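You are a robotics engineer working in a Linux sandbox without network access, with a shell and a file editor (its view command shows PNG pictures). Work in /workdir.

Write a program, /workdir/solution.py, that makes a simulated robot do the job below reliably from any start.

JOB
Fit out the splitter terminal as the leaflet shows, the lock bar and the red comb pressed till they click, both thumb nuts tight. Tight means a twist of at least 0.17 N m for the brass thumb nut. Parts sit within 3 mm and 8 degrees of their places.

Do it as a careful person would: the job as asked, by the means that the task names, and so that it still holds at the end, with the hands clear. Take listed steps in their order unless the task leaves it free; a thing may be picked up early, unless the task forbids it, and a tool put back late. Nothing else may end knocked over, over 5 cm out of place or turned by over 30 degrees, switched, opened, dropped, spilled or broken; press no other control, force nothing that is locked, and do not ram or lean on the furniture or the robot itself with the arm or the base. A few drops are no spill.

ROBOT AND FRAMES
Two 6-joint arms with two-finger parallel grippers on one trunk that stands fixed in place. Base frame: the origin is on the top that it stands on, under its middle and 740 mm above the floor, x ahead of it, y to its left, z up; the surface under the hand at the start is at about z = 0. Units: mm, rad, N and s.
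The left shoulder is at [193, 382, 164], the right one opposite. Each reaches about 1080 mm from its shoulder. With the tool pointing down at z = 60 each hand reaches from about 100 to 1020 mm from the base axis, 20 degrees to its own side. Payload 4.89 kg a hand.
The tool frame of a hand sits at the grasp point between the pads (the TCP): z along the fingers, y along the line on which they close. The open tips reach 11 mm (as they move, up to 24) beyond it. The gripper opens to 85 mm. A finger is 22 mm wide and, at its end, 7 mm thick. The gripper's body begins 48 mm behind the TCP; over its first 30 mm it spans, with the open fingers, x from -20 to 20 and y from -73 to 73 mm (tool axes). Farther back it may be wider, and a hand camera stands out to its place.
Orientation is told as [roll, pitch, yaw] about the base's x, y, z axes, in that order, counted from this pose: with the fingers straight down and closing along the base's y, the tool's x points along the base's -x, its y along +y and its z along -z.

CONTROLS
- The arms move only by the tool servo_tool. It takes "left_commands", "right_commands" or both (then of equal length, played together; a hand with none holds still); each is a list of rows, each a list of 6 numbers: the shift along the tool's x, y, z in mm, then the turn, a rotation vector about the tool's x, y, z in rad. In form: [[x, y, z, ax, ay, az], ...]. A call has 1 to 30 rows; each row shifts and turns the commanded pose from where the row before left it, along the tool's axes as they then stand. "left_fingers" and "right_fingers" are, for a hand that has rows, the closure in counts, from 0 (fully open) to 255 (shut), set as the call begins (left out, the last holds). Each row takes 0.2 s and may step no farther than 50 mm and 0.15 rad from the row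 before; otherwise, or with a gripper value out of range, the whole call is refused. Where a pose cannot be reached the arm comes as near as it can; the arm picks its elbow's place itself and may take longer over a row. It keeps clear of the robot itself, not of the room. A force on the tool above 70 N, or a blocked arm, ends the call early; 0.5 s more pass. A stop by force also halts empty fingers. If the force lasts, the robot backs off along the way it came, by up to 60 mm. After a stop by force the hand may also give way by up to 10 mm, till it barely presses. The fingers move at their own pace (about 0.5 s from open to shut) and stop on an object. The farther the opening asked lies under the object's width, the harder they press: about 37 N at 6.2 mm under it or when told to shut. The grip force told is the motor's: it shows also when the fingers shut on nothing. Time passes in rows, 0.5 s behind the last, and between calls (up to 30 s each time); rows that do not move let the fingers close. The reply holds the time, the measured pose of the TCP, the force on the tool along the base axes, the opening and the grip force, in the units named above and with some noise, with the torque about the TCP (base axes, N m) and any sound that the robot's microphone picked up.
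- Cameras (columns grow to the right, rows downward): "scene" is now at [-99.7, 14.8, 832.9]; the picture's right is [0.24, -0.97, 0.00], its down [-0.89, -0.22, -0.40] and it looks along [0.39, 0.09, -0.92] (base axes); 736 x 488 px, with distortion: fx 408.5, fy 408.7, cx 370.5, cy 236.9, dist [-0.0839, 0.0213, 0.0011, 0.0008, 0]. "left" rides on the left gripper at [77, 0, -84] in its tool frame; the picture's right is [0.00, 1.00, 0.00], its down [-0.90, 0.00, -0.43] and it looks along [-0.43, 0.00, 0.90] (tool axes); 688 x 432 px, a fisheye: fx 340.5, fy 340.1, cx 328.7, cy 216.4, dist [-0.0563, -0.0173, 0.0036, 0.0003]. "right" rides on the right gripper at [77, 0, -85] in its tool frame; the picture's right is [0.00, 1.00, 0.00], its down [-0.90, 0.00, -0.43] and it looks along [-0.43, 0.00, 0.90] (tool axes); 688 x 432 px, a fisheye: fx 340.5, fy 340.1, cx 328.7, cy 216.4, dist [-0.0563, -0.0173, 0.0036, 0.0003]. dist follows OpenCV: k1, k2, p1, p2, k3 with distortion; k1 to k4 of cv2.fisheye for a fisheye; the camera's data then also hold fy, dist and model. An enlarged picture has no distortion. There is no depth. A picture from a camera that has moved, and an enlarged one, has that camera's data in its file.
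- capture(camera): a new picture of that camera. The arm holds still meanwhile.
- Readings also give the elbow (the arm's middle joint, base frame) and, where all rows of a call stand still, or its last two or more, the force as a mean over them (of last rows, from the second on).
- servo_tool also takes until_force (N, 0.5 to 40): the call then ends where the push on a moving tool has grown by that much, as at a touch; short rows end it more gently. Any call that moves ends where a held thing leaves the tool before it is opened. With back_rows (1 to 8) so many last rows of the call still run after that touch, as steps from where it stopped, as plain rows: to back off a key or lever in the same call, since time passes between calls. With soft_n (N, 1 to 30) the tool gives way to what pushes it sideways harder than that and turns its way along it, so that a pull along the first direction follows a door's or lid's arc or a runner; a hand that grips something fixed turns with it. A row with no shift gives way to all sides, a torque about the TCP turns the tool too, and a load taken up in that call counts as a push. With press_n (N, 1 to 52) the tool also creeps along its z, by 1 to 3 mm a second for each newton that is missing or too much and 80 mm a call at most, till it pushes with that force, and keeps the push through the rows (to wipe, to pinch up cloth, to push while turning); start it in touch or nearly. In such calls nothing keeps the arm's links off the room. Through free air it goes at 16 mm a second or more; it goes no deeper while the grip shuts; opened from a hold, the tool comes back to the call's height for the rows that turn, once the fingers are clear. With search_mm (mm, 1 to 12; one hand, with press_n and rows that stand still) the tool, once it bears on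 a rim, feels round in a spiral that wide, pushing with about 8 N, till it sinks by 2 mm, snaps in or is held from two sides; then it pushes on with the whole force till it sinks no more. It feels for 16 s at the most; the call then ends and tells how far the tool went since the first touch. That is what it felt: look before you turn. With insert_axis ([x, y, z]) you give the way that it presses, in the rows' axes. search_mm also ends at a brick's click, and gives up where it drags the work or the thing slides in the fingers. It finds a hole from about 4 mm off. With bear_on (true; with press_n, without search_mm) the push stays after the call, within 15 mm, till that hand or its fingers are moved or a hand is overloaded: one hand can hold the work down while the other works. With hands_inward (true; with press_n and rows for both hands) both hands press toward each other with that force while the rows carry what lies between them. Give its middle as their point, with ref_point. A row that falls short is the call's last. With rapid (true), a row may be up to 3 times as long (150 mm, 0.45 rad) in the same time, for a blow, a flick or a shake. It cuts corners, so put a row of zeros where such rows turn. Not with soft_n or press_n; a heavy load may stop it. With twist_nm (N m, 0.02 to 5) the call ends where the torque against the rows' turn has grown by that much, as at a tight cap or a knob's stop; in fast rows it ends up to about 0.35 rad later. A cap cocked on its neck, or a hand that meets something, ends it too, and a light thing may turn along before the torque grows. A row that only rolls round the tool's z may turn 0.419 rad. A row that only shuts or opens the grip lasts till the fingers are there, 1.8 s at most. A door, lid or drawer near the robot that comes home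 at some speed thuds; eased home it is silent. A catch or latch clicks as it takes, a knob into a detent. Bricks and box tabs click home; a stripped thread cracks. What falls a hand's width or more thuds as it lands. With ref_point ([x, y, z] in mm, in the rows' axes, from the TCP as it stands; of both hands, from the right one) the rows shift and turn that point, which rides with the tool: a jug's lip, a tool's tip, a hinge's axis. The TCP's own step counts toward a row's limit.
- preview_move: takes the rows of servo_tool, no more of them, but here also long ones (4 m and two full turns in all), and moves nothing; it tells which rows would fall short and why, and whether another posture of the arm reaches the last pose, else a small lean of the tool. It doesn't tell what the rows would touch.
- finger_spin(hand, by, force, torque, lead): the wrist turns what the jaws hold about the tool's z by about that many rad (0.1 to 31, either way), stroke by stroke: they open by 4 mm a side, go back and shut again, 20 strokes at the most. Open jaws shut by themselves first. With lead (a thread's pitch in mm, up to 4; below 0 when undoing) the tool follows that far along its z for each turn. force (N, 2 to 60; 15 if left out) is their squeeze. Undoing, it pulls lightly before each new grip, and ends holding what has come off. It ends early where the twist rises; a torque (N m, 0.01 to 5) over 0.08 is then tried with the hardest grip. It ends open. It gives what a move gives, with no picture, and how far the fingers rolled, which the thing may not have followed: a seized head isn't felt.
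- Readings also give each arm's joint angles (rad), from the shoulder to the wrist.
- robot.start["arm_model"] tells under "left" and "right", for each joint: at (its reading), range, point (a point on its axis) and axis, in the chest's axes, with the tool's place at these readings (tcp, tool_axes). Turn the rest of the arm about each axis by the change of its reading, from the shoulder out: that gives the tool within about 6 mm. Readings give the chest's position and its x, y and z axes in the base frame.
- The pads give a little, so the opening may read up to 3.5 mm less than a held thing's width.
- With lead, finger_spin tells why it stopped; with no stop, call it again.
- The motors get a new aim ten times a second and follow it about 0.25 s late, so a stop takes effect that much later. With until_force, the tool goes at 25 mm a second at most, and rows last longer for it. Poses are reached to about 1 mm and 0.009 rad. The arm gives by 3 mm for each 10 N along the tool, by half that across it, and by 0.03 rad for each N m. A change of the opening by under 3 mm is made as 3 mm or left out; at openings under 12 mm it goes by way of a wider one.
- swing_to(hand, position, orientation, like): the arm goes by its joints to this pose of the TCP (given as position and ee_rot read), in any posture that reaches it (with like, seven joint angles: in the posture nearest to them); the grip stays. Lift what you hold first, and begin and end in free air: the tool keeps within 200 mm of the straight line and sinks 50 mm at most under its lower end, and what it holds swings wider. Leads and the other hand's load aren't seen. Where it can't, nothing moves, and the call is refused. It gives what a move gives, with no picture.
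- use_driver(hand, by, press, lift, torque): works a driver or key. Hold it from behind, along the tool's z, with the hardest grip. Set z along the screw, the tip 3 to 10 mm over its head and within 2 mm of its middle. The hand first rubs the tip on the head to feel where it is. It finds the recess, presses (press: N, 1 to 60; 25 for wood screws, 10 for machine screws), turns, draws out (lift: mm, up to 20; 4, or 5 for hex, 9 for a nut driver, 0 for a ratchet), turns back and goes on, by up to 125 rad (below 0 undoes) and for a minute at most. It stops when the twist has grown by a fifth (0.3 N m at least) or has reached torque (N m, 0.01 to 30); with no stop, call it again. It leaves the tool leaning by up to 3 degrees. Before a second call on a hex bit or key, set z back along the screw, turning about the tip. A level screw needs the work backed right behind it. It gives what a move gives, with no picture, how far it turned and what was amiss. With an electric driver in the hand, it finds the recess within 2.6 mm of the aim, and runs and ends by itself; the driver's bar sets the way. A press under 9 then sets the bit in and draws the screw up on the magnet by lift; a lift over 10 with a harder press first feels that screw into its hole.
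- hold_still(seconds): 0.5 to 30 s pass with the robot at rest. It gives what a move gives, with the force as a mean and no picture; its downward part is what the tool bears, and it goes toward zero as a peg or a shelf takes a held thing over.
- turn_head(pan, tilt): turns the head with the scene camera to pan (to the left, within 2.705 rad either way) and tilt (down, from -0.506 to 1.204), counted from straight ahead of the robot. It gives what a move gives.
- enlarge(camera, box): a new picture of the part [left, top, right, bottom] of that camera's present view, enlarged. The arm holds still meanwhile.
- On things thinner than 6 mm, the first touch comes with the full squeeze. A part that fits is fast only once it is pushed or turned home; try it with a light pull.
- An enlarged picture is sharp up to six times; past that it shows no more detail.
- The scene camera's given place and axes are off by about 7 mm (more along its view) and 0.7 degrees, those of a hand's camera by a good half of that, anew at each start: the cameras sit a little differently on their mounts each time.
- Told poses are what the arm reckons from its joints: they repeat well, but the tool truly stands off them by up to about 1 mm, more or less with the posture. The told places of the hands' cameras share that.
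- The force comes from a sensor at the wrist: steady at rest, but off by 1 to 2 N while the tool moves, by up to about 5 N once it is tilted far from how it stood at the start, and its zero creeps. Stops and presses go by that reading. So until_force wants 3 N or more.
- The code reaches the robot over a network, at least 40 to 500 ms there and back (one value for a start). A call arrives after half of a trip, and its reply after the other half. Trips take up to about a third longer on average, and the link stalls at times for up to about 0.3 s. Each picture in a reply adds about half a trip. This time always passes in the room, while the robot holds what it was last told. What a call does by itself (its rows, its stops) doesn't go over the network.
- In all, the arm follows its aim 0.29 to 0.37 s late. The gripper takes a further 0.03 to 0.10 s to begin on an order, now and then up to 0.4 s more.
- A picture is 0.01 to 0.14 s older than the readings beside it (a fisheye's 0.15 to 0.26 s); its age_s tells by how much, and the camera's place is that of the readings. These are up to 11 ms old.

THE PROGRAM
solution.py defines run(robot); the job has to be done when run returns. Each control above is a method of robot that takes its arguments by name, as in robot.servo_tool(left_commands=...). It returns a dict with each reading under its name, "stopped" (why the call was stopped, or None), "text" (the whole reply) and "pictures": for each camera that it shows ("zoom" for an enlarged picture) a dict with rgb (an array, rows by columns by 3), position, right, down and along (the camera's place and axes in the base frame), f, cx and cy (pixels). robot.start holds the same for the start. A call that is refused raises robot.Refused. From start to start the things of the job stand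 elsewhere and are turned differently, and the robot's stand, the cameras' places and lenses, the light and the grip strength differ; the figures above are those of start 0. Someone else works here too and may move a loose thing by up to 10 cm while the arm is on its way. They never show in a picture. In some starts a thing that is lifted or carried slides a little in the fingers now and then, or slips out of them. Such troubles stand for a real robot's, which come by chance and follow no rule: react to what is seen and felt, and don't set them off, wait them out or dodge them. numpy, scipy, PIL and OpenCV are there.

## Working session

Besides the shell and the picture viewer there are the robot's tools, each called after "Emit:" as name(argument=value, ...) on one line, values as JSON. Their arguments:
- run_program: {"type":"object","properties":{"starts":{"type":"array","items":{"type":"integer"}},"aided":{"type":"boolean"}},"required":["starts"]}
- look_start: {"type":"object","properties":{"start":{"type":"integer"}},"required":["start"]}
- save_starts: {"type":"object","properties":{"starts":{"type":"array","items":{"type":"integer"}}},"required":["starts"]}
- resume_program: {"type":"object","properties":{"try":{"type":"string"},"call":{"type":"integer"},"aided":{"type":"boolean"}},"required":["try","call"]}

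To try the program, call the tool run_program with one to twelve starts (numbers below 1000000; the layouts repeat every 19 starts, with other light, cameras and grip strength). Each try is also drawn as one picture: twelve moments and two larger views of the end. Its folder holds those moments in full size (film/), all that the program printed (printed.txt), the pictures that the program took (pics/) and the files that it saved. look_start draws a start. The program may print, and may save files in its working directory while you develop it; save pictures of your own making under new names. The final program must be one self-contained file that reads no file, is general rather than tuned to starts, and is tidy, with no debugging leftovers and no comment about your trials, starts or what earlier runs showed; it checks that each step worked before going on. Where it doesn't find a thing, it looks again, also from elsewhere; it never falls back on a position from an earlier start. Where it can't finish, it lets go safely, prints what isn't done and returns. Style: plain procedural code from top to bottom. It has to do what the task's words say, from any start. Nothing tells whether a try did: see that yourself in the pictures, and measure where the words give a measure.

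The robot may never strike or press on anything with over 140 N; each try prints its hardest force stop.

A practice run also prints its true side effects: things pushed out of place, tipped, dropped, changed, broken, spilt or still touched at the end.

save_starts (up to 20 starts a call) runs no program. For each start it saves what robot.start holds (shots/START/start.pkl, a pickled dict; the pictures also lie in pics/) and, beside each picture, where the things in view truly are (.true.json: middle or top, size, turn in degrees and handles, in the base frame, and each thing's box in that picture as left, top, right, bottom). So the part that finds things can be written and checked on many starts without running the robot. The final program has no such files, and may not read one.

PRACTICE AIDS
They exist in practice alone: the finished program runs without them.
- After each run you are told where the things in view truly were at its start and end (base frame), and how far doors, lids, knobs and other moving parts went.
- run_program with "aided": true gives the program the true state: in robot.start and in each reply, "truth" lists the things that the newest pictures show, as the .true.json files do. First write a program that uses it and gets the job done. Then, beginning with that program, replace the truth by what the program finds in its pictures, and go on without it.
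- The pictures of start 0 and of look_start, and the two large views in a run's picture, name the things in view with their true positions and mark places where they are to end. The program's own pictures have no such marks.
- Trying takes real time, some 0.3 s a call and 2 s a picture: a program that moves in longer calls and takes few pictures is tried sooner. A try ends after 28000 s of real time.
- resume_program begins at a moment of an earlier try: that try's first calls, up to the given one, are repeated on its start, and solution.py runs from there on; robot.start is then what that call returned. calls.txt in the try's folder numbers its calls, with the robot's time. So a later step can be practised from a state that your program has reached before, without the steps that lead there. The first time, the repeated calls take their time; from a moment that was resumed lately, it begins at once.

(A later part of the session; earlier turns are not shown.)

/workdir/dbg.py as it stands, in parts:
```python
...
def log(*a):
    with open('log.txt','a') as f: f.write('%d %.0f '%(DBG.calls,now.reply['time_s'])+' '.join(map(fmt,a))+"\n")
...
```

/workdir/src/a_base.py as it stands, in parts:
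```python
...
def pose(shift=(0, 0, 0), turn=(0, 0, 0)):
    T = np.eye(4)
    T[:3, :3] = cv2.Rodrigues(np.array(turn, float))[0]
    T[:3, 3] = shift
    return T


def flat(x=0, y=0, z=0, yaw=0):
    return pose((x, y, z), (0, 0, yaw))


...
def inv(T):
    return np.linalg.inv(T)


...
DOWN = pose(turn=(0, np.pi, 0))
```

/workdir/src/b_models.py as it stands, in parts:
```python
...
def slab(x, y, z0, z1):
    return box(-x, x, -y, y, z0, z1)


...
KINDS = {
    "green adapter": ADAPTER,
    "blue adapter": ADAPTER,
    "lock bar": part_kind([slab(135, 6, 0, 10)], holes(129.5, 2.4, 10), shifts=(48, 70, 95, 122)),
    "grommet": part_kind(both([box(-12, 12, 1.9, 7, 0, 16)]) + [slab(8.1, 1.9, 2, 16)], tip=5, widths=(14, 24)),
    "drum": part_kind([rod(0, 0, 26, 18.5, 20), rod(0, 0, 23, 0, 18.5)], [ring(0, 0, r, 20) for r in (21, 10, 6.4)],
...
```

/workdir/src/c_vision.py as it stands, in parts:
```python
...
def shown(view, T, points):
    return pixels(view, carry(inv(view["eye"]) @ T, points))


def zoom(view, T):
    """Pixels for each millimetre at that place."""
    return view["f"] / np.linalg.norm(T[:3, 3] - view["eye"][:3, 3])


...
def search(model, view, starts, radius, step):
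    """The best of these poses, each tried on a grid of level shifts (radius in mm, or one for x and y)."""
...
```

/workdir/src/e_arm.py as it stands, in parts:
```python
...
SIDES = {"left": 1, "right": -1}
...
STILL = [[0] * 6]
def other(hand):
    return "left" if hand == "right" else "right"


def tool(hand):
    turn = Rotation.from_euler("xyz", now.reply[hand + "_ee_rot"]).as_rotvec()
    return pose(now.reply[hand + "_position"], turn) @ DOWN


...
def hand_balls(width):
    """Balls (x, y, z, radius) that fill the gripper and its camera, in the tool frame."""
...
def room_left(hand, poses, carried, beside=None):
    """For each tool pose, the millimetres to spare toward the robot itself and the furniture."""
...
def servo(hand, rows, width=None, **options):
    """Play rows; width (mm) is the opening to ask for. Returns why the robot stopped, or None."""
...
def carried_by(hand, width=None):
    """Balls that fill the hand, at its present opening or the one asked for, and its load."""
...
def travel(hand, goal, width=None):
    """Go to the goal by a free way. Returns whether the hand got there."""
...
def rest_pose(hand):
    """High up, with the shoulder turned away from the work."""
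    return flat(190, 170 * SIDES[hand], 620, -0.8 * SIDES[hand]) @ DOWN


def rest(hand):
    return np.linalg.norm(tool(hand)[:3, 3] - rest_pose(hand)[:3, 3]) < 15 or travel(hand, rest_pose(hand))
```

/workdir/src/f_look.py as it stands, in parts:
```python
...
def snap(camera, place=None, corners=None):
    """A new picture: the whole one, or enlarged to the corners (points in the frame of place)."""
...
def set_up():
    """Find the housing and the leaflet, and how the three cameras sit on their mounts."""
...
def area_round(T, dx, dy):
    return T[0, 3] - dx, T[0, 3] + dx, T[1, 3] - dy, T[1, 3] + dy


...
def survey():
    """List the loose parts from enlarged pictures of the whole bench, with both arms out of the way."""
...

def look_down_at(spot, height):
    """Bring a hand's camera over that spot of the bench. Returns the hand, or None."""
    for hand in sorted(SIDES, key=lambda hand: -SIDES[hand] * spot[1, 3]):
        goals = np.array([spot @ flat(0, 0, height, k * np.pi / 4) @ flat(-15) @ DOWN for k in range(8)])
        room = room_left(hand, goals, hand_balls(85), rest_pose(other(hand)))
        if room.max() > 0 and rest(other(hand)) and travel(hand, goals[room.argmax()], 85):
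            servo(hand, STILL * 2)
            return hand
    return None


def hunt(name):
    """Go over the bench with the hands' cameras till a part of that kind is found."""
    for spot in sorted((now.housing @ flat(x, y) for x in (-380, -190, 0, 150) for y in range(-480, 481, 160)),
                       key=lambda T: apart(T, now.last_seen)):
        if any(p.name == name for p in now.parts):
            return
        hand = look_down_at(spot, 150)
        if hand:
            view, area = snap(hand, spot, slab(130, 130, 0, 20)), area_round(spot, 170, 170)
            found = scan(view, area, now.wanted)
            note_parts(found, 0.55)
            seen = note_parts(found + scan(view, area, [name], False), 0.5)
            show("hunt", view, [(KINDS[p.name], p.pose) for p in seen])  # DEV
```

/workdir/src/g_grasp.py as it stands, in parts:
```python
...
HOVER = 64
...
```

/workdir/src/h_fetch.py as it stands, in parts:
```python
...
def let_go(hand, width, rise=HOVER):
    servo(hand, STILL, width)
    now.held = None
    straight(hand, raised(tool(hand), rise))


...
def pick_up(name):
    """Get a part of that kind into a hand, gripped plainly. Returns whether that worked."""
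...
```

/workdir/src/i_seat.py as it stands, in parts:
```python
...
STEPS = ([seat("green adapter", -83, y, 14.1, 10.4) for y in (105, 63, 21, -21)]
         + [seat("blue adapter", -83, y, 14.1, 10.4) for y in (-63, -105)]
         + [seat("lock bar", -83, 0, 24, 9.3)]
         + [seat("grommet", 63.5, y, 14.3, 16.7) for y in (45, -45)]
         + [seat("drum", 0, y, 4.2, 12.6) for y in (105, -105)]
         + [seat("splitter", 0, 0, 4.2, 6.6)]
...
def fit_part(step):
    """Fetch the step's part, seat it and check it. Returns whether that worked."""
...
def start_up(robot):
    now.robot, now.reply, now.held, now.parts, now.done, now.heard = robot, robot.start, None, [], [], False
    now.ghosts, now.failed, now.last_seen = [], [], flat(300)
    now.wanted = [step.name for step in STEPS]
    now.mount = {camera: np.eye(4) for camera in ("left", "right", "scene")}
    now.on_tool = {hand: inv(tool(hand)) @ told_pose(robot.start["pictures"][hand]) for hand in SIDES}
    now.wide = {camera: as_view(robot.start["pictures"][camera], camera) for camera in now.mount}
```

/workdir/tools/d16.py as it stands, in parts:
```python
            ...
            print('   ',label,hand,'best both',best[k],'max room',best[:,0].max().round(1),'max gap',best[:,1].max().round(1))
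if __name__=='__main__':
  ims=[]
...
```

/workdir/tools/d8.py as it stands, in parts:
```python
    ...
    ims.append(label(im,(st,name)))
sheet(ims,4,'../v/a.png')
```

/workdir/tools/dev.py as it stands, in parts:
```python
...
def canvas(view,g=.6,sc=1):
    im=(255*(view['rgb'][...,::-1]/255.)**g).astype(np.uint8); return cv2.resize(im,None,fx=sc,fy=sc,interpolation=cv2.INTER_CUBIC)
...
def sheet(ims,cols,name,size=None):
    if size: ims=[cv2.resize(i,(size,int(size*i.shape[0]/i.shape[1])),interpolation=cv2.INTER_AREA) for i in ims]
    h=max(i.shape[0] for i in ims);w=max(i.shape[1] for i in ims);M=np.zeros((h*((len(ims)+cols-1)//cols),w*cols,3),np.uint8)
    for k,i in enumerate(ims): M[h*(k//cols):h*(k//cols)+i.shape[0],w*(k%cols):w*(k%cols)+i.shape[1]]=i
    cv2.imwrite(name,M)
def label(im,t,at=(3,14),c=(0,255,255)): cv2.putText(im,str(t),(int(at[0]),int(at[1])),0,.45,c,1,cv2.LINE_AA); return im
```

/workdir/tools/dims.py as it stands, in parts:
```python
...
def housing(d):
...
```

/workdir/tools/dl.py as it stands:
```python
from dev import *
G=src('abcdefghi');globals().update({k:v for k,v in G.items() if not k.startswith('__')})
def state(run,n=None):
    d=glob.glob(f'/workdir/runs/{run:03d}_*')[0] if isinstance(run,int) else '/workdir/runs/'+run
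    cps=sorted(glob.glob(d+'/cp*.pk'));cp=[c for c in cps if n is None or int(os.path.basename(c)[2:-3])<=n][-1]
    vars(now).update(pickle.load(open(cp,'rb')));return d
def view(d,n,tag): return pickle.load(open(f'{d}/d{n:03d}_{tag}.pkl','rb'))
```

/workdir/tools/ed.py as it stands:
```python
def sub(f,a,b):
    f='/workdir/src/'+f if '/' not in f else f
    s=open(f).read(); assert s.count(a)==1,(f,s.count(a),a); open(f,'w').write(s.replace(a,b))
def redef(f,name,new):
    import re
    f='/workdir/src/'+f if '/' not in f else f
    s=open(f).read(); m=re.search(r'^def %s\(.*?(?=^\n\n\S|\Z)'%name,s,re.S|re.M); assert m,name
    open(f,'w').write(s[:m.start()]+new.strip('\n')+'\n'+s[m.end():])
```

```bash
cd /workdir && cp exp.py tools/exp_whole.py && python - <<'E'
import sys;sys.path.insert(0,'tools')
from ed import *
redef('f_look.py','look_down_at','''
def pictures_of(spot, count):
    """Pictures of a spot of the bench, taken by one hand from sides as far apart as there is room for."""
    goals = np.array([spot @ flat(yaw=k * np.pi / 6) @ pose(turn=(0, pitch, 0)) @ flat(-15, 0, 150) @ DOWN
                      for pitch in (0, 0.35, 0.7) for k in range(12)])
    rooms = {hand: room_left(hand, goals, hand_balls(85), rest_pose(other(hand))) for hand in SIDES}
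    hand = max(SIDES, key=lambda hand: (rooms[hand] > 0).sum() + SIDES[hand] * spot[1, 3] / 100)
    eyes, views = (goals @ now.on_tool[hand])[:, :3, 3], []
    worth, apartness = np.minimum(rooms[hand], 20) + 50 * (goals[:, 2, 2] < -0.99), np.full(len(goals), 150.0)
    untried = rooms[hand] > 0
    while len(views) < count and untried.any() and rest(other(hand)):
        k = np.where(untried, worth + apartness, -99).argmax()
        untried[k] = False
        if travel(hand, goals[k], 85):
            servo(hand, STILL * 2)
            views.append(snap(hand, spot, slab(115, 115, 0, 30)))
            apartness = np.minimum(apartness, np.linalg.norm(eyes - eyes[k], axis=1))
            untried &= apartness > 50
    return views
''')
sub('f_look.py','''        hand = look_down_at(spot, 150)
        if hand:
            view, area = snap(hand, spot, slab(130, 130, 0, 20)), area_round(spot, 170, 170)
''','''        for view in pictures_of(spot, 1):
            area = area_round(spot, 170, 170)
''')
E
cat > exp.py <<'E'
def run(robot):
    start_up(robot);set_up();survey()
    dice=np.random.default_rng(int(abs(np.sum(robot.start['pictures']['scene']['rgb'][::7,::7].astype(int)))))
    n=int(dice.choice([0,0,2,5,6,6,7,7,8,9,10,11,12,12,13,14,14,15,15,16]))
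    for step in STEPS[:n]:
        if not fit_part(step): break
        now.done.append(step);now.wanted.remove(step.name)
    names=list(dict.fromkeys(now.wanted));names=names[:2]+list(dice.permutation(names[2:]))
    names=(names[:4]+[k for k in now.wanted if k in('grommet','spacer','thumb nut')][::-1])[:8]
    ys=list(dice.permutation([-105,-35,35,105]));got=[]
    for k,name in enumerate(names):
        name=str(name)
        if not any(p.name==name for p in now.parts) or not pick_up(name): continue
        hand=now.held.hand;big=KINDS[name].size[0]>35
        if k<3: spot=now.housing@flat(dice.uniform(-90,50),ys[k]*(.5 if big else 1)+dice.uniform(-20,20))
        else:
            spot=now.housing@flat(dice.uniform(-170,100),dice.choice([-1,1])*dice.uniform(170,300))
        tilt=dice.normal(0,.05 if big else .2,2) if k<4 else np.array([0,dice.choice([-1,1])*dice.uniform(.5,.9)])
        for t in range(20):
            P=spot@flat(0,0,HOVER+4+10*(k>=4),dice.uniform(0,6.3))@pose(turn=(*tilt,0));goal=P@inv(now.held.pose)
            if room_left(hand,goal,carried_by(hand),rest_pose(other(hand)))[0]>5: break
        travel(hand,goal);P=tool(hand)@now.held.pose;let_go(hand,now.held.width+8,30);now.wanted.remove(name)
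        spot=flat(*(P[:2,3]+dice.normal(0,20,2)))
        views=pictures_of(spot,3)
        tr=[t for t in now.reply.get('truth',[])]
        pickle.dump(dict(name=name,spot=spot,released=P,views=[{k:x for k,x in v.items() if not isinstance(k,tuple)} for v in views],truth=tr,
            now={k:v for k,v in vars(now).items() if k not in('robot','wide','reply')},reply={k:v for k,v in now.reply.items() if k!='pictures'}),open('drop%d.pk'%k,'wb'))
        got.append(name)
    print(len(now.done),got)
E
./mk
```

```text
(no output)
```

Emit:
run_program(starts=[19,21,23,24,28,32], aided=true)

```text
start 19: the program ran to its end; ended at 471 s after 227 calls; force stops 0; side effects: none; picture: runs/028_start19/film.png
truly, at the start (base frame, mm): black splitter block middle [367.0, 321.0, 7.0], turned 76.0 degrees; green duplex adapter middle [204.0, 509.0, 5.0], turned 152.0 degrees; green duplex adapter middle [169.0, 364.0, 5.0], turned 51.0 degrees; green duplex adapter middle [121.0, 235.0, 5.0], turned 17.0 degrees; green duplex adapter middle [266.0, 648.0, 5.0], turned -1.0 degrees; blue duplex adapter middle [304.0, 584.0, 5.0], turned -170.0 degrees; blue duplex adapter middle [118.0, 39.0, 5.0], turned 71.0 degrees; routing drum middle [399.0, 438.0, 10.0], turned -151.0 degrees; cable grommet middle [9.0, 201.0, 8.0], turned 78.0 degrees; tray spacer middle [472.0, -168.0, 9.0], turned -99.0 degrees; routing drum middle [467.0, 550.0, 10.0], turned 18.0 degrees; cable grommet middle [254.0, 320.0, 8.0], turned 130.0 degrees; tray spacer middle [216.0, -224.0, 9.0], turned -40.0 degrees; cream splice cassette middle [80.0, -146.0, 6.0], turned -85.0 degrees; clear cassette cover middle [307.0, -137.0, 8.0], turned -87.0 degrees; orange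 lock bar middle [387.0, 110.0, 5.0], turned -84.0 degrees
truly, at the end (base frame, mm): black splitter block middle [367.0, 321.0, 7.0], turned 76.0 degrees; green duplex adapter middle [204.0, 509.0, 5.0], turned 152.0 degrees; green duplex adapter middle [169.0, 364.0, 5.0], turned 51.0 degrees; green duplex adapter middle [121.0, 235.0, 5.0], turned 17.0 degrees; green duplex adapter middle [260.0, 243.0, 9.0], turned 162.0 degrees; blue duplex adapter middle [320.0, 30.0, 9.0], turned -163.0 degrees; blue duplex adapter middle [118.0, 39.0, 5.0], turned 71.0 degrees; routing drum middle [399.0, 438.0, 10.0], turned -151.0 degrees; cable grommet middle [9.0, 201.0, 8.0], turned 78.0 degrees; tray spacer middle [196.0, 425.0, 9.0], turned -25.0 degrees; routing drum middle [467.0, 550.0, 10.0], turned 18.0 degrees; cable grommet middle [254.0, 320.0, 8.0], turned 130.0 degrees; tray spacer middle [184.0, 328.0, 7.0], turned -138.0 degrees; cream splice cassette middle [80.0, -146.0, 6.0], turned -85.0 degrees; clear cassette cover middle [307.0, -137.0, 8.0], turned -87.0 degrees; orange lock bar middle [387.0, 110.0, 5.0], turned -84.0 degrees
0 ['green adapter', 'blue adapter', 'thumb nut', 'spacer', 'spacer']

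start 21: the program ran to its end; ended at 930 s after 437 calls; force stops 0; side effects: none; picture: runs/028_start21/film.png
truly, at the start (base frame, mm): black splitter block middle [579.0, 356.0, 7.0], turned 178.0 degrees; green duplex adapter middle [101.0, 15.0, 5.0], turned -67.0 degrees; green duplex adapter middle [289.0, 264.0, 5.0], turned 114.0 degrees; green duplex adapter middle [346.0, 272.0, 5.0], turned 82.0 degrees; green duplex adapter middle [349.0, 191.0, 5.0], turned 121.0 degrees; blue duplex adapter middle [153.0, 258.0, 5.0], turned -66.0 degrees; blue duplex adapter middle [234.0, 344.0, 5.0], turned -72.0 degrees; routing drum middle [454.0, 322.0, 10.0], turned 79.0 degrees; cable grommet middle [476.0, 242.0, 8.0], turned -154.0 degrees; tray spacer middle [273.0, -337.0, 9.0], turned 150.0 degrees; routing drum middle [132.0, 147.0, 10.0], turned 152.0 degrees; cable grommet middle [362.0, 390.0, 8.0], turned 29.0 degrees; tray spacer middle [243.0, -451.0, 9.0], turned -70.0 degrees; cream splice cassette middle [191.0, -324.0, 6.0], turned -68.0 degrees; clear cassette cover middle [341.0, -281.0, 8.0], turned -87.0 degrees; orange lock bar middle [458.0, 74.0, 5.0], turned 99.0 degrees
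truly, at the end (base frame, mm): black splitter block middle [364.0, -40.0, 35.0], turned 3.0 degrees; green duplex adapter middle [252.0, -41.0, 19.0], turned 90.0 degrees; green duplex adapter middle [252.0, 42.0, 19.0], turned 90.0 degrees; green duplex adapter middle [252.0, 1.0, 19.0], turned 90.0 degrees; green duplex adapter middle [252.0, 84.0, 19.0], turned -90.0 degrees; blue duplex adapter middle [252.0, -83.0, 19.0], turned 90.0 degrees; blue duplex adapter middle [252.0, -125.0, 19.0], turned 90.0 degrees; routing drum middle [335.0, -10.0, 14.0], turned 35.0 degrees; cable grommet middle [398.0, -65.0, 22.0], turned 90.0 degrees; tray spacer middle [233.0, -19.0, 12.0], turned 18.0 degrees; routing drum middle [132.0, 147.0, 10.0], turned 152.0 degrees; cable grommet middle [398.0, 24.0, 22.0], turned 90.0 degrees; tray spacer middle [345.0, -323.0, 10.0], turned 69.0 degrees; cream splice cassette middle [191.0, -324.0, 6.0], turned -68.0 degrees; clear cassette cover middle [341.0, -281.0, 8.0], turned -87.0 degrees; orange lock bar middle [252.0, -20.0, 29.0], turned 90.0 degrees
9 ['drum', 'splitter', 'spacer', 'comb', 'thumb nut', 'thumb nut', 'spacer']

start 23: the program ran to its end; ended at 1106 s after 493 calls; force stops 0; side effects: none; picture: runs/028_start23/film.png
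truly, at the start (base frame, mm): black splitter block middle [499.0, 276.0, 7.0], turned -135.0 degrees; green duplex adapter middle [116.0, 159.0, 5.0], turned 142.0 degrees; green duplex adapter middle [303.0, 181.0, 5.0], turned 88.0 degrees; green duplex adapter middle [589.0, 319.0, 5.0], turned -20.0 degrees; green duplex adapter middle [280.0, 440.0, 5.0], turned -10.0 degrees; blue duplex adapter middle [133.0, 58.0, 5.0], turned 114.0 degrees; blue duplex adapter middle [149.0, 234.0, 5.0], turned 110.0 degrees; routing drum middle [346.0, 252.0, 10.0], turned -92.0 degrees; cable grommet middle [437.0, 395.0, 8.0], turned -144.0 degrees; tray spacer middle [295.0, -348.0, 9.0], turned 37.0 degrees; routing drum middle [259.0, 363.0, 10.0], turned 93.0 degrees; cable grommet middle [201.0, 426.0, 8.0], turned -77.0 degrees; tray spacer middle [493.0, -369.0, 9.0], turned -86.0 degrees; cream splice cassette middle [196.0, -235.0, 6.0], turned 144.0 degrees; clear cassette cover middle [391.0, -314.0, 8.0], turned 121.0 degrees; orange lock bar middle [448.0, 33.0, 5.0], turned 75.0 degrees
truly, at the end (base frame, mm): black splitter block middle [335.0, -20.0, 11.0], turned -91.0 degrees; green duplex adapter middle [252.0, 85.0, 19.0], turned 90.0 degrees; green duplex adapter middle [252.0, 43.0, 19.0], turned 91.0 degrees; green duplex adapter middle [252.0, 1.0, 19.0], turned -90.0 degrees; green duplex adapter middle [252.0, -41.0, 19.0], turned 90.0 degrees; blue duplex adapter middle [252.0, -125.0, 19.0], turned 90.0 degrees; blue duplex adapter middle [252.0, -83.0, 19.0], turned -90.0 degrees; routing drum middle [335.0, 85.0, 14.0], turned -137.0 degrees; cable grommet middle [399.0, 25.0, 22.0], turned -90.0 degrees; tray spacer middle [335.0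, -78.0, 13.0], turned -113.0 degrees; routing drum middle [335.0, -125.0, 14.0], turned -133.0 degrees; cable grommet middle [398.0, -65.0, 22.0], turned 90.0 degrees; tray spacer middle [335.0, 38.0, 13.0], turned 50.0 degrees; cream splice cassette middle [281.0, -64.0, 24.0], turned 90.0 degrees; clear cassette cover middle [314.0, -43.0, 41.0], turned 81.0 degrees; orange lock bar middle [252.0, -20.0, 29.0], turned 90.0 degrees
14 ['cassette', 'comb', 'cover', 'thumb nut', 'thumb nut']

start 24: the program ran to its end; ended at 680 s after 343 calls; force stops 0; side effects: none; picture: runs/028_start24/film.png
truly, at the start (base frame, mm): black splitter block middle [562.0, 263.0, 7.0], turned 173.0 degrees; green duplex adapter middle [105.0, 255.0, 5.0], turned -140.0 degrees; green duplex adapter middle [200.0, 142.0, 5.0], turned -23.0 degrees; green duplex adapter middle [198.0, 226.0, 5.0], turned -24.0 degrees; green duplex adapter middle [548.0, 370.0, 5.0], turned -114.0 degrees; blue duplex adapter middle [319.0, 396.0, 5.0], turned 65.0 degrees; blue duplex adapter middle [281.0, 222.0, 5.0], turned 90.0 degrees; routing drum middle [357.0, 293.0, 10.0], turned -176.0 degrees; cable grommet middle [236.0, 418.0, 8.0], turned 161.0 degrees; tray spacer middle [362.0, -461.0, 9.0], turned 166.0 degrees; routing drum middle [405.0, 380.0, 10.0], turned -14.0 degrees; cable grommet middle [233.0, 316.0, 8.0], turned 125.0 degrees; tray spacer middle [166.0, -131.0, 9.0], turned -73.0 degrees; cream splice cassette middle [37.0, -239.0, 6.0], turned 138.0 degrees; clear cassette cover middle [370.0, -178.0, 8.0], turned -6.0 degrees; orange lock bar middle [456.0, 18.0, 5.0], turned -91.0 degrees
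truly, at the end (base frame, mm): black splitter block middle [287.0, -13.0, 20.0], turned 90.0 degrees; green duplex adapter middle [252.0, 9.0, 19.0], turned -90.0 degrees; green duplex adapter middle [252.0, 50.0, 19.0], turned -90.0 degrees; green duplex adapter middle [252.0, 93.0, 19.0], turned -90.0 degrees; green duplex adapter middle [252.0, 134.0, 19.0], turned -90.0 degrees; blue duplex adapter middle [338.0, -2.0, 12.0], turned 35.0 degrees; blue duplex adapter middle [252.0, -33.0, 19.0], turned -90.0 degrees; routing drum middle [357.0, 293.0, 10.0], turned -176.0 degrees; cable grommet middle [236.0, 418.0, 8.0], turned 161.0 degrees; tray spacer middle [321.0, -186.0, 12.0], turned 106.0 degrees; routing drum middle [405.0, 380.0, 10.0], turned -14.0 degrees; cable grommet middle [233.0, 316.0, 8.0], turned 125.0 degrees; tray spacer middle [279.0, -240.0, 7.0], turned -136.0 degrees; cream splice cassette middle [37.0, -239.0, 6.0], turned 138.0 degrees; clear cassette cover middle [370.0, -178.0, 8.0], turned -6.0 degrees; orange lock bar middle [282.0, 63.0, 30.0], turned 8.0 degrees
5 ['blue adapter', 'lock bar', 'splitter', 'comb', 'thumb nut', 'thumb nut', 'spacer', 'spacer']

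start 28: the program ran to its end; ended at 600 s after 314 calls; force stops 0; side effects: none; picture: runs/028_start28/film.png
truly, at the start (base frame, mm): black splitter block middle [428.0, 298.0, 7.0], turned -167.0 degrees; green duplex adapter middle [188.0, 28.0, 5.0], turned 81.0 degrees; green duplex adapter middle [503.0, 215.0, 5.0], turned -177.0 degrees; green duplex adapter middle [108.0, 106.0, 5.0], turned 14.0 degrees; green duplex adapter middle [190.0, 275.0, 5.0], turned -118.0 degrees; blue duplex adapter middle [302.0, 218.0, 5.0], turned -65.0 degrees; blue duplex adapter middle [322.0, 369.0, 5.0], turned 4.0 degrees; routing drum middle [79.0, 229.0, 10.0], turned 11.0 degrees; cable grommet middle [435.0, 205.0, 8.0], turned -6.0 degrees; tray spacer middle [580.0, -390.0, 9.0], turned -66.0 degrees; routing drum middle [328.0, 114.0, 10.0], turned -14.0 degrees; cable grommet middle [206.0, 113.0, 8.0], turned 127.0 degrees; tray spacer middle [136.0, -257.0, 9.0], turned -78.0 degrees; cream splice cassette middle [130.0, -122.0, 6.0], turned -121.0 degrees; clear cassette cover middle [358.0, -390.0, 8.0], turned 150.0 degrees; orange lock bar middle [447.0, -103.0, 5.0], turned -87.0 degrees
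truly, at the end (base frame, mm): black splitter block middle [428.0, 298.0, 7.0], turned -167.0 degrees; green duplex adapter middle [252.0, -141.0, 19.0], turned 90.0 degrees; green duplex adapter middle [252.0, -58.0, 19.0], turned -90.0 degrees; green duplex adapter middle [252.0, -15.0, 19.0], turned -90.0 degrees; green duplex adapter middle [252.0, -99.0, 19.0], turned -90.0 degrees; blue duplex adapter middle [252.0, -183.0, 19.0], turned -90.0 degrees; blue duplex adapter middle [252.0, -225.0, 19.0], turned -90.0 degrees; routing drum middle [79.0, 229.0, 10.0], turned 11.0 degrees; cable grommet middle [462.0, 261.0, 8.0], turned -4.0 degrees; tray spacer middle [404.0, -418.0, 7.0], turned -143.0 degrees; routing drum middle [328.0, 114.0, 10.0], turned -14.0 degrees; cable grommet middle [304.0, -79.0, 17.0], turned 124.0 degrees; tray spacer middle [399.0, 195.0, 7.0], turned -128.0 degrees; cream splice cassette middle [130.0, -122.0, 6.0], turned -121.0 degrees; clear cassette cover middle [260.0, -373.0, 8.0], turned 44.0 degrees; orange lock bar middle [347.0, -146.0, 34.0], turned 19.0 degrees
6 ['lock bar', 'grommet', 'thumb nut', 'cover', 'thumb nut', 'spacer', 'spacer']

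start 32: the program ran to its end; ended at 952 s after 508 calls; force stops 0; side effects: none; picture: runs/028_start32/film.png
truly, at the start (base frame, mm): black splitter block middle [190.0, 322.0, 7.0], turned 93.0 degrees; green duplex adapter middle [388.0, 107.0, 5.0], turned 7.0 degrees; green duplex adapter middle [242.0, 100.0, 5.0], turned -138.0 degrees; green duplex adapter middle [457.0, 392.0, 5.0], turned -88.0 degrees; green duplex adapter middle [233.0, 209.0, 5.0], turned -66.0 degrees; blue duplex adapter middle [161.0, -109.0, 5.0], turned -157.0 degrees; blue duplex adapter middle [85.0, 72.0, 5.0], turned -36.0 degrees; routing drum middle [589.0, 190.0, 10.0], turned 122.0 degrees; cable grommet middle [301.0, 151.0, 8.0], turned -166.0 degrees; tray spacer middle [472.0, -513.0, 9.0], turned -49.0 degrees; routing drum middle [144.0, -26.0, 10.0], turned -149.0 degrees; cable grommet middle [162.0, 105.0, 8.0], turned 159.0 degrees; tray spacer middle [319.0, -655.0, 9.0], turned 4.0 degrees; cream splice cassette middle [241.0, -510.0, 6.0], turned 169.0 degrees; clear cassette cover middle [434.0, -442.0, 8.0], turned -13.0 degrees; orange lock bar middle [453.0, -121.0, 5.0], turned -101.0 degrees
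truly, at the end (base frame, mm): black splitter block middle [335.0, -120.0, 11.0], turned 90.0 degrees; green duplex adapter middle [252.0, -99.0, 19.0], turned 90.0 degrees; green duplex adapter middle [252.0, -58.0, 19.0], turned 90.0 degrees; green duplex adapter middle [252.0, -141.0, 19.0], turned 90.0 degrees; green duplex adapter middle [252.0, -16.0, 19.0], turned -90.0 degrees; blue duplex adapter middle [252.0, -183.0, 19.0], turned 90.0 degrees; blue duplex adapter middle [252.0, -225.0, 19.0], turned -90.0 degrees; routing drum middle [335.0, -16.0, 14.0], turned -104.0 degrees; cable grommet middle [399.0, -75.0, 22.0], turned -90.0 degrees; tray spacer middle [334.0, -178.0, 13.0], turned 157.0 degrees; routing drum middle [335.0, -225.0, 14.0], turned -81.0 degrees; cable grommet middle [399.0, -165.0, 22.0], turned -90.0 degrees; cream splice cassette middle [335.0, -120.0, 28.0], turned 90.0 degrees; clear cassette cover middle [390.0, -102.0, 38.0], turned 89.0 degrees; orange lock bar middle [252.0, -120.0, 29.0], turned -90.0 degrees; brass thumb nut middle [195.0, -369.0, 13.0], turned 170.0 degrees
15 ['comb', 'cover', 'thumb nut', 'thumb nut']
```

```bash
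cd /workdir/tools && cat > d18.py <<'E'
from dl import *
def drops(pat='028'):
    return sorted(glob.glob('/workdir/runs/%s*/drop*.pk'%pat))
def load(f):
    D=pickle.load(open(f,'rb'));vars(now).update(D['now']);now.reply=D['reply'];return D
def crop(view,c,r,size=260):
    uv=shown(view,np.eye(4),[c])[0];z=zoom(view,pose(c))*r
    M=np.array([[size/2/z,0,size/2-uv[0]*size/2/z],[0,size/2/z,size/2-uv[1]*size/2/z]]);return M
if __name__=='__main__':
  ims=[]
  for f in drops(sys.argv[1]):
    D=load(f);v=D['views'][0];c=np.r_[D['released'][:2,3],12]
    im=cv2.warpAffine(canvas(v),crop(v,c,75),(260,260),flags=cv2.INTER_CUBIC)
    ims.append(label(im,f.split('start')[1][:-3].replace('/drop','.')+' '+D['name']+' %d'%len(D['views'])))
  print(len(ims),v['rgb'].shape,zoom(v,pose(c)))
  sheet(ims[:20],5,'../v/a.png');sheet(ims[20:],5,'../v/b.png')
E
rm -f ../v/*; python d18.py 028
```

```text
36 (688, 688, 3) 2.150533218194891
```

View /workdir/v/a.png

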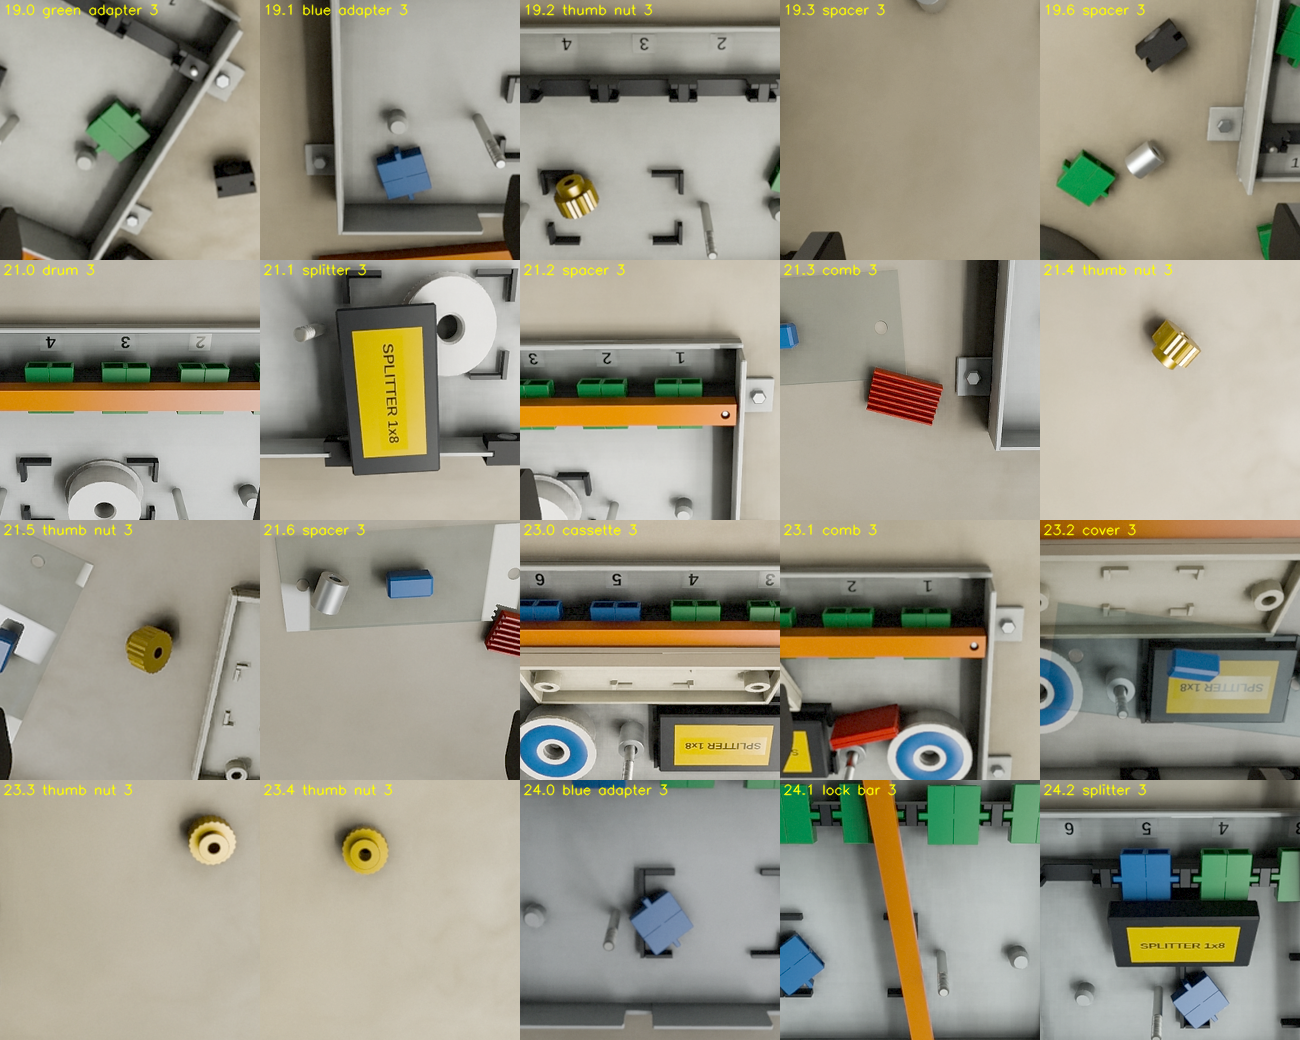

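View /workdir/v/b.png

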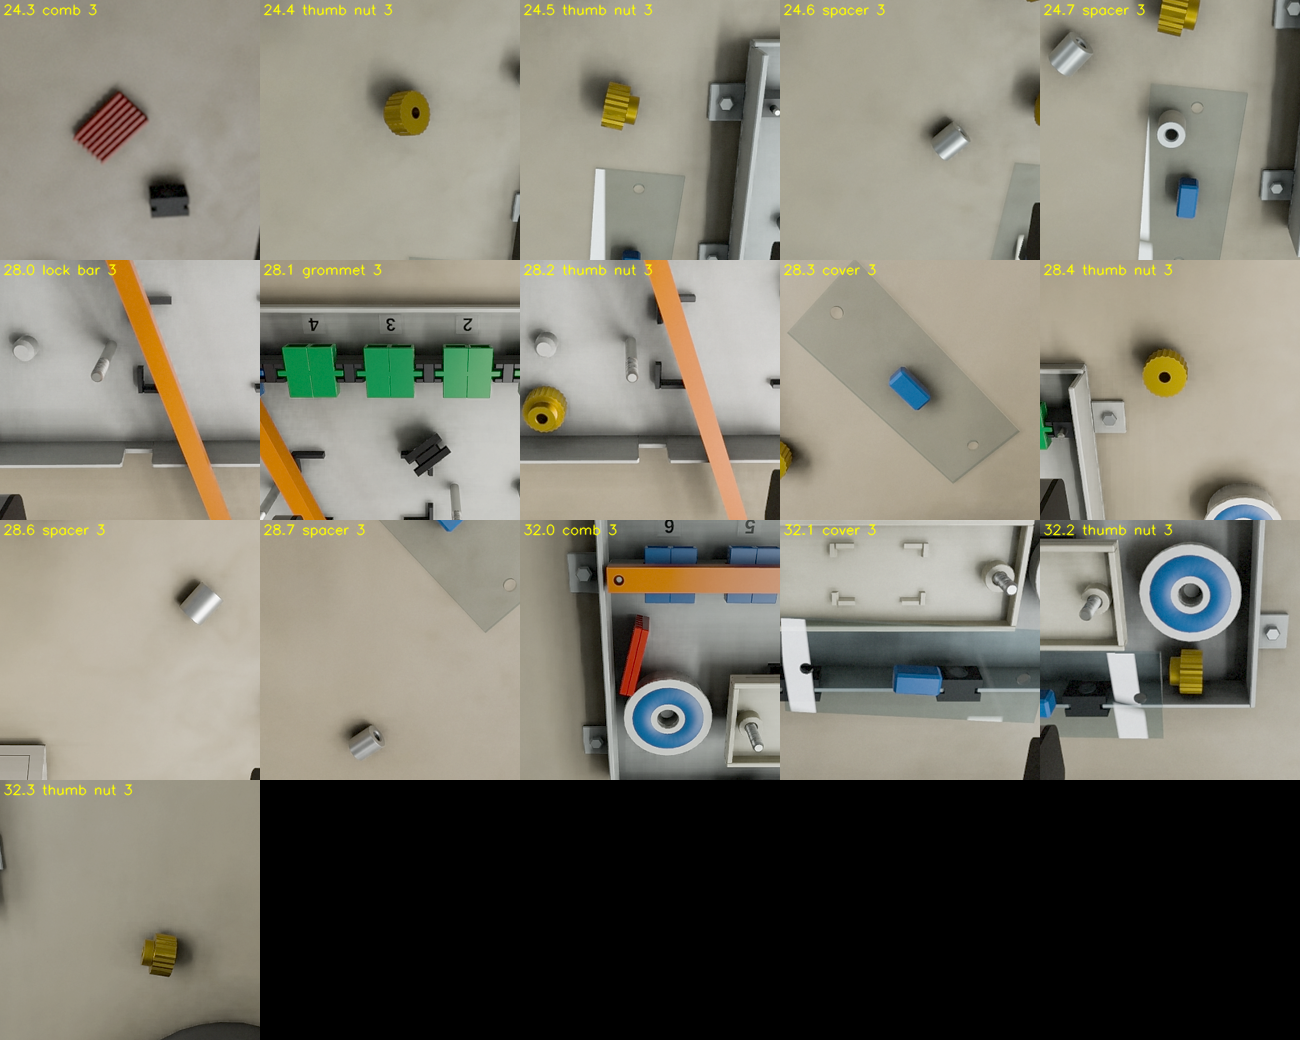

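```bash
cd /workdir && python - <<'E'
import glob,re
n=0
for d in sorted(glob.glob('runs/0[12]*')):
    try: T=open(d+'/texts.txt').read().split('#')[1:];L=open(d+'/log.txt').read().split('\n')
    except: continue
    takes=[(int(l.split()[0]),l) for l in L if ' take ' in l and 'failed' not in l]
    if not takes: continue
    n+=len(takes)
    for t in T:
        if 'left the tool' in t:
            k=int(t.split()[0]);h='left' if 'left_commands' in t.split('\n')[0] else 'right'
            pos=re.search(h+r'_position: (.*)',t).group(1);tk=[x for x in takes if x[0]<=k]
            rows=re.search(r"commands': \((\d+)",t)
            print(d[5:],k,tk[-1][1].split(' short')[0].split(' take ')[1],'+%d'%(k-tk[-1][0]),re.search(r'row \d+',t).group(0),'of',rows and rows.group(1),pos,'|',' / '.join(l.split(' ',2)[2][:28] for l in L if l and k<int(l.split()[0])<k+16 and 'grip' not in l)[:110])
print(n,'takes')
E
```

```text
022_start19 173 blue adapter left True +2 row 13 of 30 [291.0, 420.9, 125.1] | take blue adapter left True  / load [-0.24 -0.61 0.02 0.07  / seat [0.31 0.58 0.39 0.18 -0
022_start19 407 splitter left True +1 row 5 of 5 [363.9, 313.0, 88.4] | take splitter left True shor / load [1.04 0.53 0.06 -0.06 - / seat [-0.55 0.82 0.34 0.17 0 / insert splitter m
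026_start24 83 green adapter left False +2 row 22 of 29 [196.2, 133.4, 92.5] | look green adapter 0.11 0.88 / not there green adapter [199 / look green adapter 0.64 0.64 / take green adapte
026_start24 168 blue adapter left True +2 row 5 of 5 [280.6, 222.7, 81.4] | look blue adapter 0.65 0.65 / take blue adapter left True  / load [0.01 -0.04 0.02 -0.07  / seat [0.42 -0.04 -
026_start24 438 comb right True +2 row 4 of 4 [405.6, -419.0, 90.6] | look comb 0.66 0.86 / take comb right True short - / load [-0.1 -0.03 -0.09 0.03  / seat [-0.09 -0.28 -0.01 -0
027_start29 414 cover right True +7 row 4 of 14 [334.6, -119.4, 82.7] | LEAD-IN FAILED None 4.00 / by edges {'cover'}
027_start30 142 blue adapter right True +3 row 11 of 27 [188.7, 88.7, 93.5] | look blue adapter 0.95 0.95
027_start30 360 comb right True +3 row 7 of 7 [339.4, -79.4, 96.2] | by edges {'comb'} / FAILED comb
027_start31 249 grommet left True +3 row 15 of 27 [289.3, 0.7, 95.1] | by edges {'grommet'} / FAILED grommet
027_start32 291 splitter right False +2 row 2 of 2 [194.6, 254.6, 92.1] | look splitter 0.49 0.98 / take splitter right True sho / load [-0.05 -0.03 -0.09 0.04 / seat [0.23 0.33 0.04 0
027_start34 84 green adapter left True +3 row 4 of 16 [436.6, 225.8, 91.8] | look green adapter 0.66 0.66 / take green adapter right Tru
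027_start34 199 grommet left True +3 row 7 of 13 [400.6, 40.6, 95.9] | look grommet 0.72 0.72 / take grommet right True shor
028_start19 155 thumb nut right True +3 row 23 of 23 [222.5, 148.4, 98.2] | 
028_start32 65 green adapter left True +3 row 8 of 12 [300.7, 0.5, 93.9] | look green adapter 0.31 0.96 / moved green adapter [240.54  / look green adapter 0.84 0.86 / take green adapte
028_start32 165 blue adapter left False +3 row 2 of 2 [100.3, 80.0, 52.0] | look blue adapter 0.10 1.00 / not there blue adapter [85.0 / look blue adapter 0.86 0.86 / take blue adapter l
028_start32 313 splitter right True +2 row 5 of 5 [193.4, 279.2, 86.5] | look splitter 0.88 0.88 / take splitter right True sho / load [0.02 -0.04 -0.03 0.03  / seat [0.1 0.01 -0. -0.
028_start32 478 thumb nut right False +2 row 2 of 2 [302.3, -319.8, 98.2] | look thumb nut 0.09 0.98 / not there thumb nut [255.68  / look thumb nut 0.90 0.90 / take thumb nut left True 
519 takes
```

```bash
cd /workdir/tools && cat > d19.py <<'E'
from d18 import *
ims=[]
for f,key in [('028_start28/drop1.pk','grommet'),('028_start24/drop6.pk','spacer'),('028_start32/drop3.pk','nut'),('028_start21/drop0.pk','drum'),('028_start21/drop2.pk','spacer'),('028_start19/drop0.pk','green')]:
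    D=load('/workdir/runs/'+f)
    ts=[t for t in D['truth'] if key in t['name']];t=min(ts,key=lambda t:np.hypot(*(np.array(t['centre'][:2])-D['released'][:2,3])))
    print(f,{k:v for k,v in t.items() if k!='box'})
    for v in D['views']:
        ims.append(cv2.warpAffine(canvas(v,.45),crop(v,np.array(t['centre'],float),36 if key=='drum' else 22,220),(220,220),flags=cv2.INTER_CUBIC))
sheet(ims,6,'../v/a.png')
E
python d19.py
```

```text
028_start28/drop1.pk {'name': 'cable grommet', 'centre': [304.0, -79.0, 17.0], 'size': [24.0, 14.0, 16.0], 'yaw': 124.0, 'tilt': 153, 'foot_top_z': [4.0, 30.0]}
028_start24/drop6.pk {'name': 'tray spacer', 'centre': [279.0, -240.0, 7.0], 'size': [16.0, 16.0, 18.0], 'yaw': -136.0, 'tilt': 90, 'foot_top_z': [-3.0, 18.0]}Traceback (most recent call last):
  File "/workdir/tools/d19.py", line 5, in <module>
    ts=[t for t in D['truth'] if key in t['name']];t=min(ts,key=lambda t:np.hypot(*(np.array(t['centre'][:2])-D['released'][:2,3])))
                                                     ~~~^^^^^^^^^^^^^^^^^^^^^^^^^^^^^^^^^^^^^^^^^^^^^^^^^^^^^^^^^^^^^^^^^^^^^^^^^^^^
ValueError: min() iterable argument is empty
```

View /workdir/v/a.png

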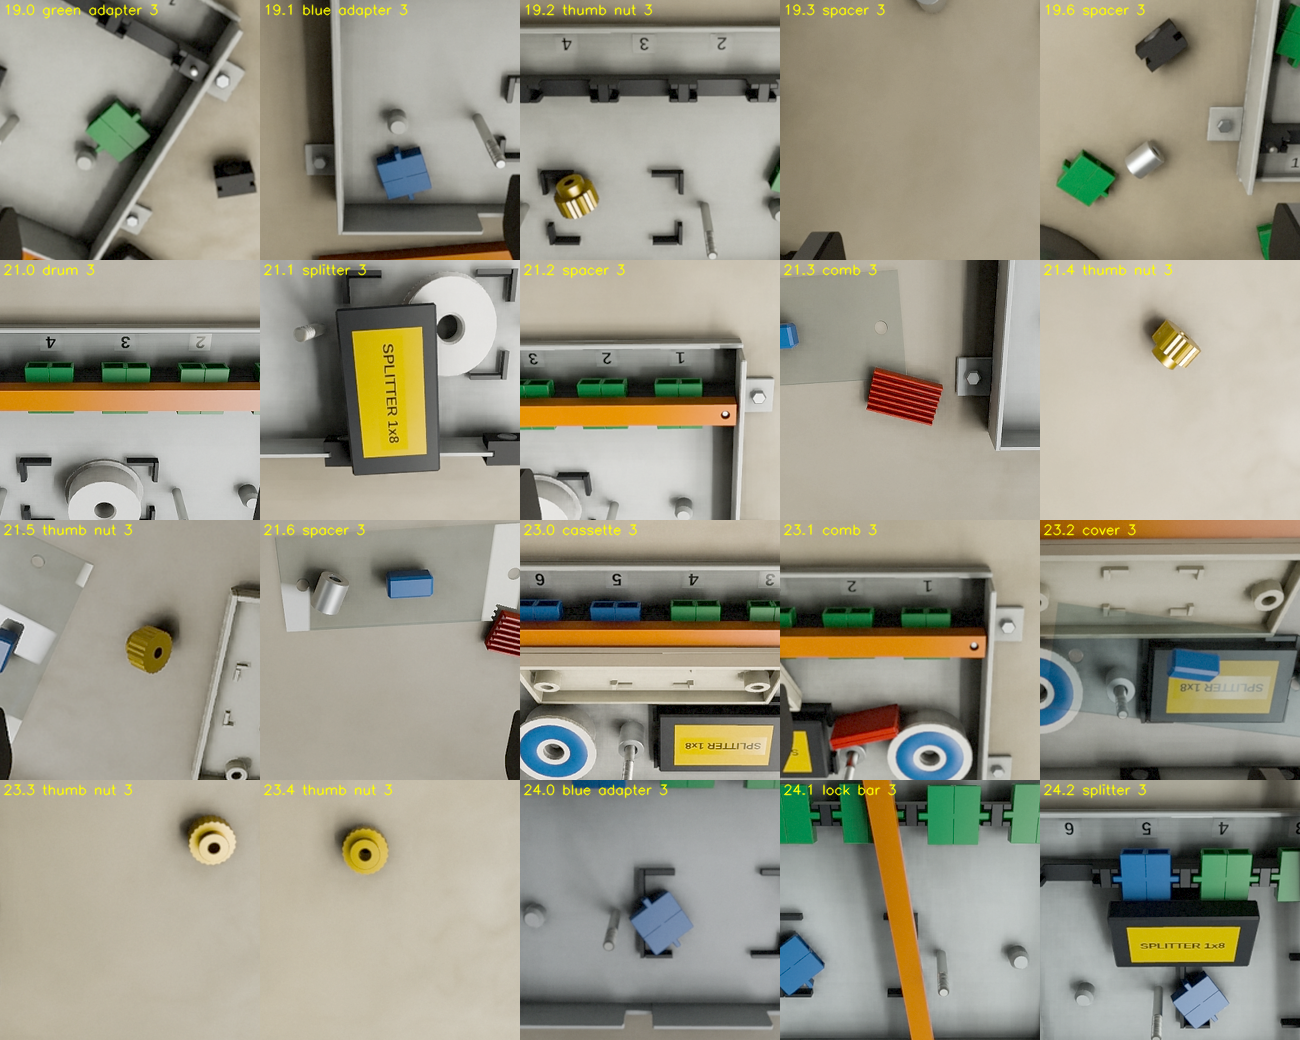

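```bash
cd /workdir/tools && rm -f ../v/* && cat >> d18.py <<'E'
def truth_of(D):
    key={'green adapter':'green dup','blue adapter':'blue dup','cassette':'splice cass'}.get(D['name'],D['name'])
    ts=[t for t in D['truth'] if key in t['name'] and not any(np.linalg.norm((now.housing@s.pose)[:2,3]-t['centre'][:2])<3 for s in now.done if s.name==D['name'])]
    return min(ts,key=lambda t:np.hypot(*(np.array(t['centre'][:2])-D['released'][:2,3]))) if ts else None
E
cat > d19.py <<'E'
from d18 import *
ims=[]
for f in drops():
    D=load(f);t=truth_of(D);print(f[23:],D['name'],t and (t['centre'],t.get('tilt'),round(np.hypot(*(np.array(t['centre'][:2])-D['released'][:2,3])))),end=' | ')
for f,at in [('028_start28/drop1.pk',None),('028_start24/drop6.pk',None),('028_start32/drop3.pk',(195,-369,13)),('028_start21/drop0.pk',None),('028_start21/drop2.pk',(233,-19,12)),('028_start19/drop0.pk',None)]:
    D=load('/workdir/runs/'+f);c=np.array(at or truth_of(D)['centre'],float)
    for v in D['views']:
        ims.append(cv2.warpAffine(canvas(v,.45),crop(v,c,36 if D['name']=='drum' else 22,220),(220,220),flags=cv2.INTER_CUBIC))
sheet(ims,6,'../v/a.png')
E
python d19.py
```

```text
19/drop0.pk green adapter ([260.0, 243.0, 9.0], 0, 8) | 19/drop1.pk blue adapter ([320.0, 30.0, 9.0], 0, 31) | 19/drop2.pk thumb nut None | 19/drop3.pk spacer ([196.0, 425.0, 9.0], 0, 76) | 19/drop6.pk spacer ([184.0, 328.0, 7.0], 90, 26) | 21/drop0.pk drum ([335.0, -11.0, 14.0], 180, 80) | 21/drop1.pk splitter ([364.0, -40.0, 35.0], 5, 3) | 21/drop2.pk spacer ([233.0, -19.0, 12.0], 90, 88) | 21/drop3.pk comb None | 21/drop4.pk thumb nut None | 21/drop5.pk thumb nut None | 21/drop6.pk spacer ([345.0, -323.0, 10.0], 90, 49) | 23/drop0.pk cassette ([281.0, -64.0, 25.0], 35, 9) | 23/drop1.pk comb None | 23/drop2.pk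 cover ([314.0, -43.0, 41.0], 42, 6) | 23/drop3.pk thumb nut None | 23/drop4.pk thumb nut None | 24/drop0.pk blue adapter ([338.0, -2.0, 12.0], 13, 9) | 24/drop1.pk lock bar ([282.0, 63.0, 30.0], 3, 24) | 24/drop2.pk splitter ([287.0, -13.0, 20.0], 25, 13) | 24/drop3.pk comb None | 24/drop4.pk thumb nut None | 24/drop5.pk thumb nut None | 24/drop6.pk spacer ([279.0, -240.0, 7.0], 90, 25) | 24/drop7.pk spacer ([321.0, -186.0, 12.0], 0, 1) | 28/drop0.pk lock bar ([347.0, -146.0, 34.0], 91, 25) | 28/drop1.pk grommet ([304.0, -79.0, 17.0], 153, 43) | 28/drop2.pk thumb nut None | 28/drop3.pk cover ([260.0, -373.0, 8.0], 0, 1) | 28/drop4.pk thumb nut None | 28/drop6.pk spacer ([399.0, 195.0, 7.0], 90, 46) | 28/drop7.pk spacer ([404.0, -418.0, 7.0], 90, 70) | 32/drop0.pk comb None | 32/drop1.pk cover ([387.0, -101.0, 38.0], 3, 4) | 32/drop2.pk thumb nut None | 32/drop3.pk thumb nut None | 
```

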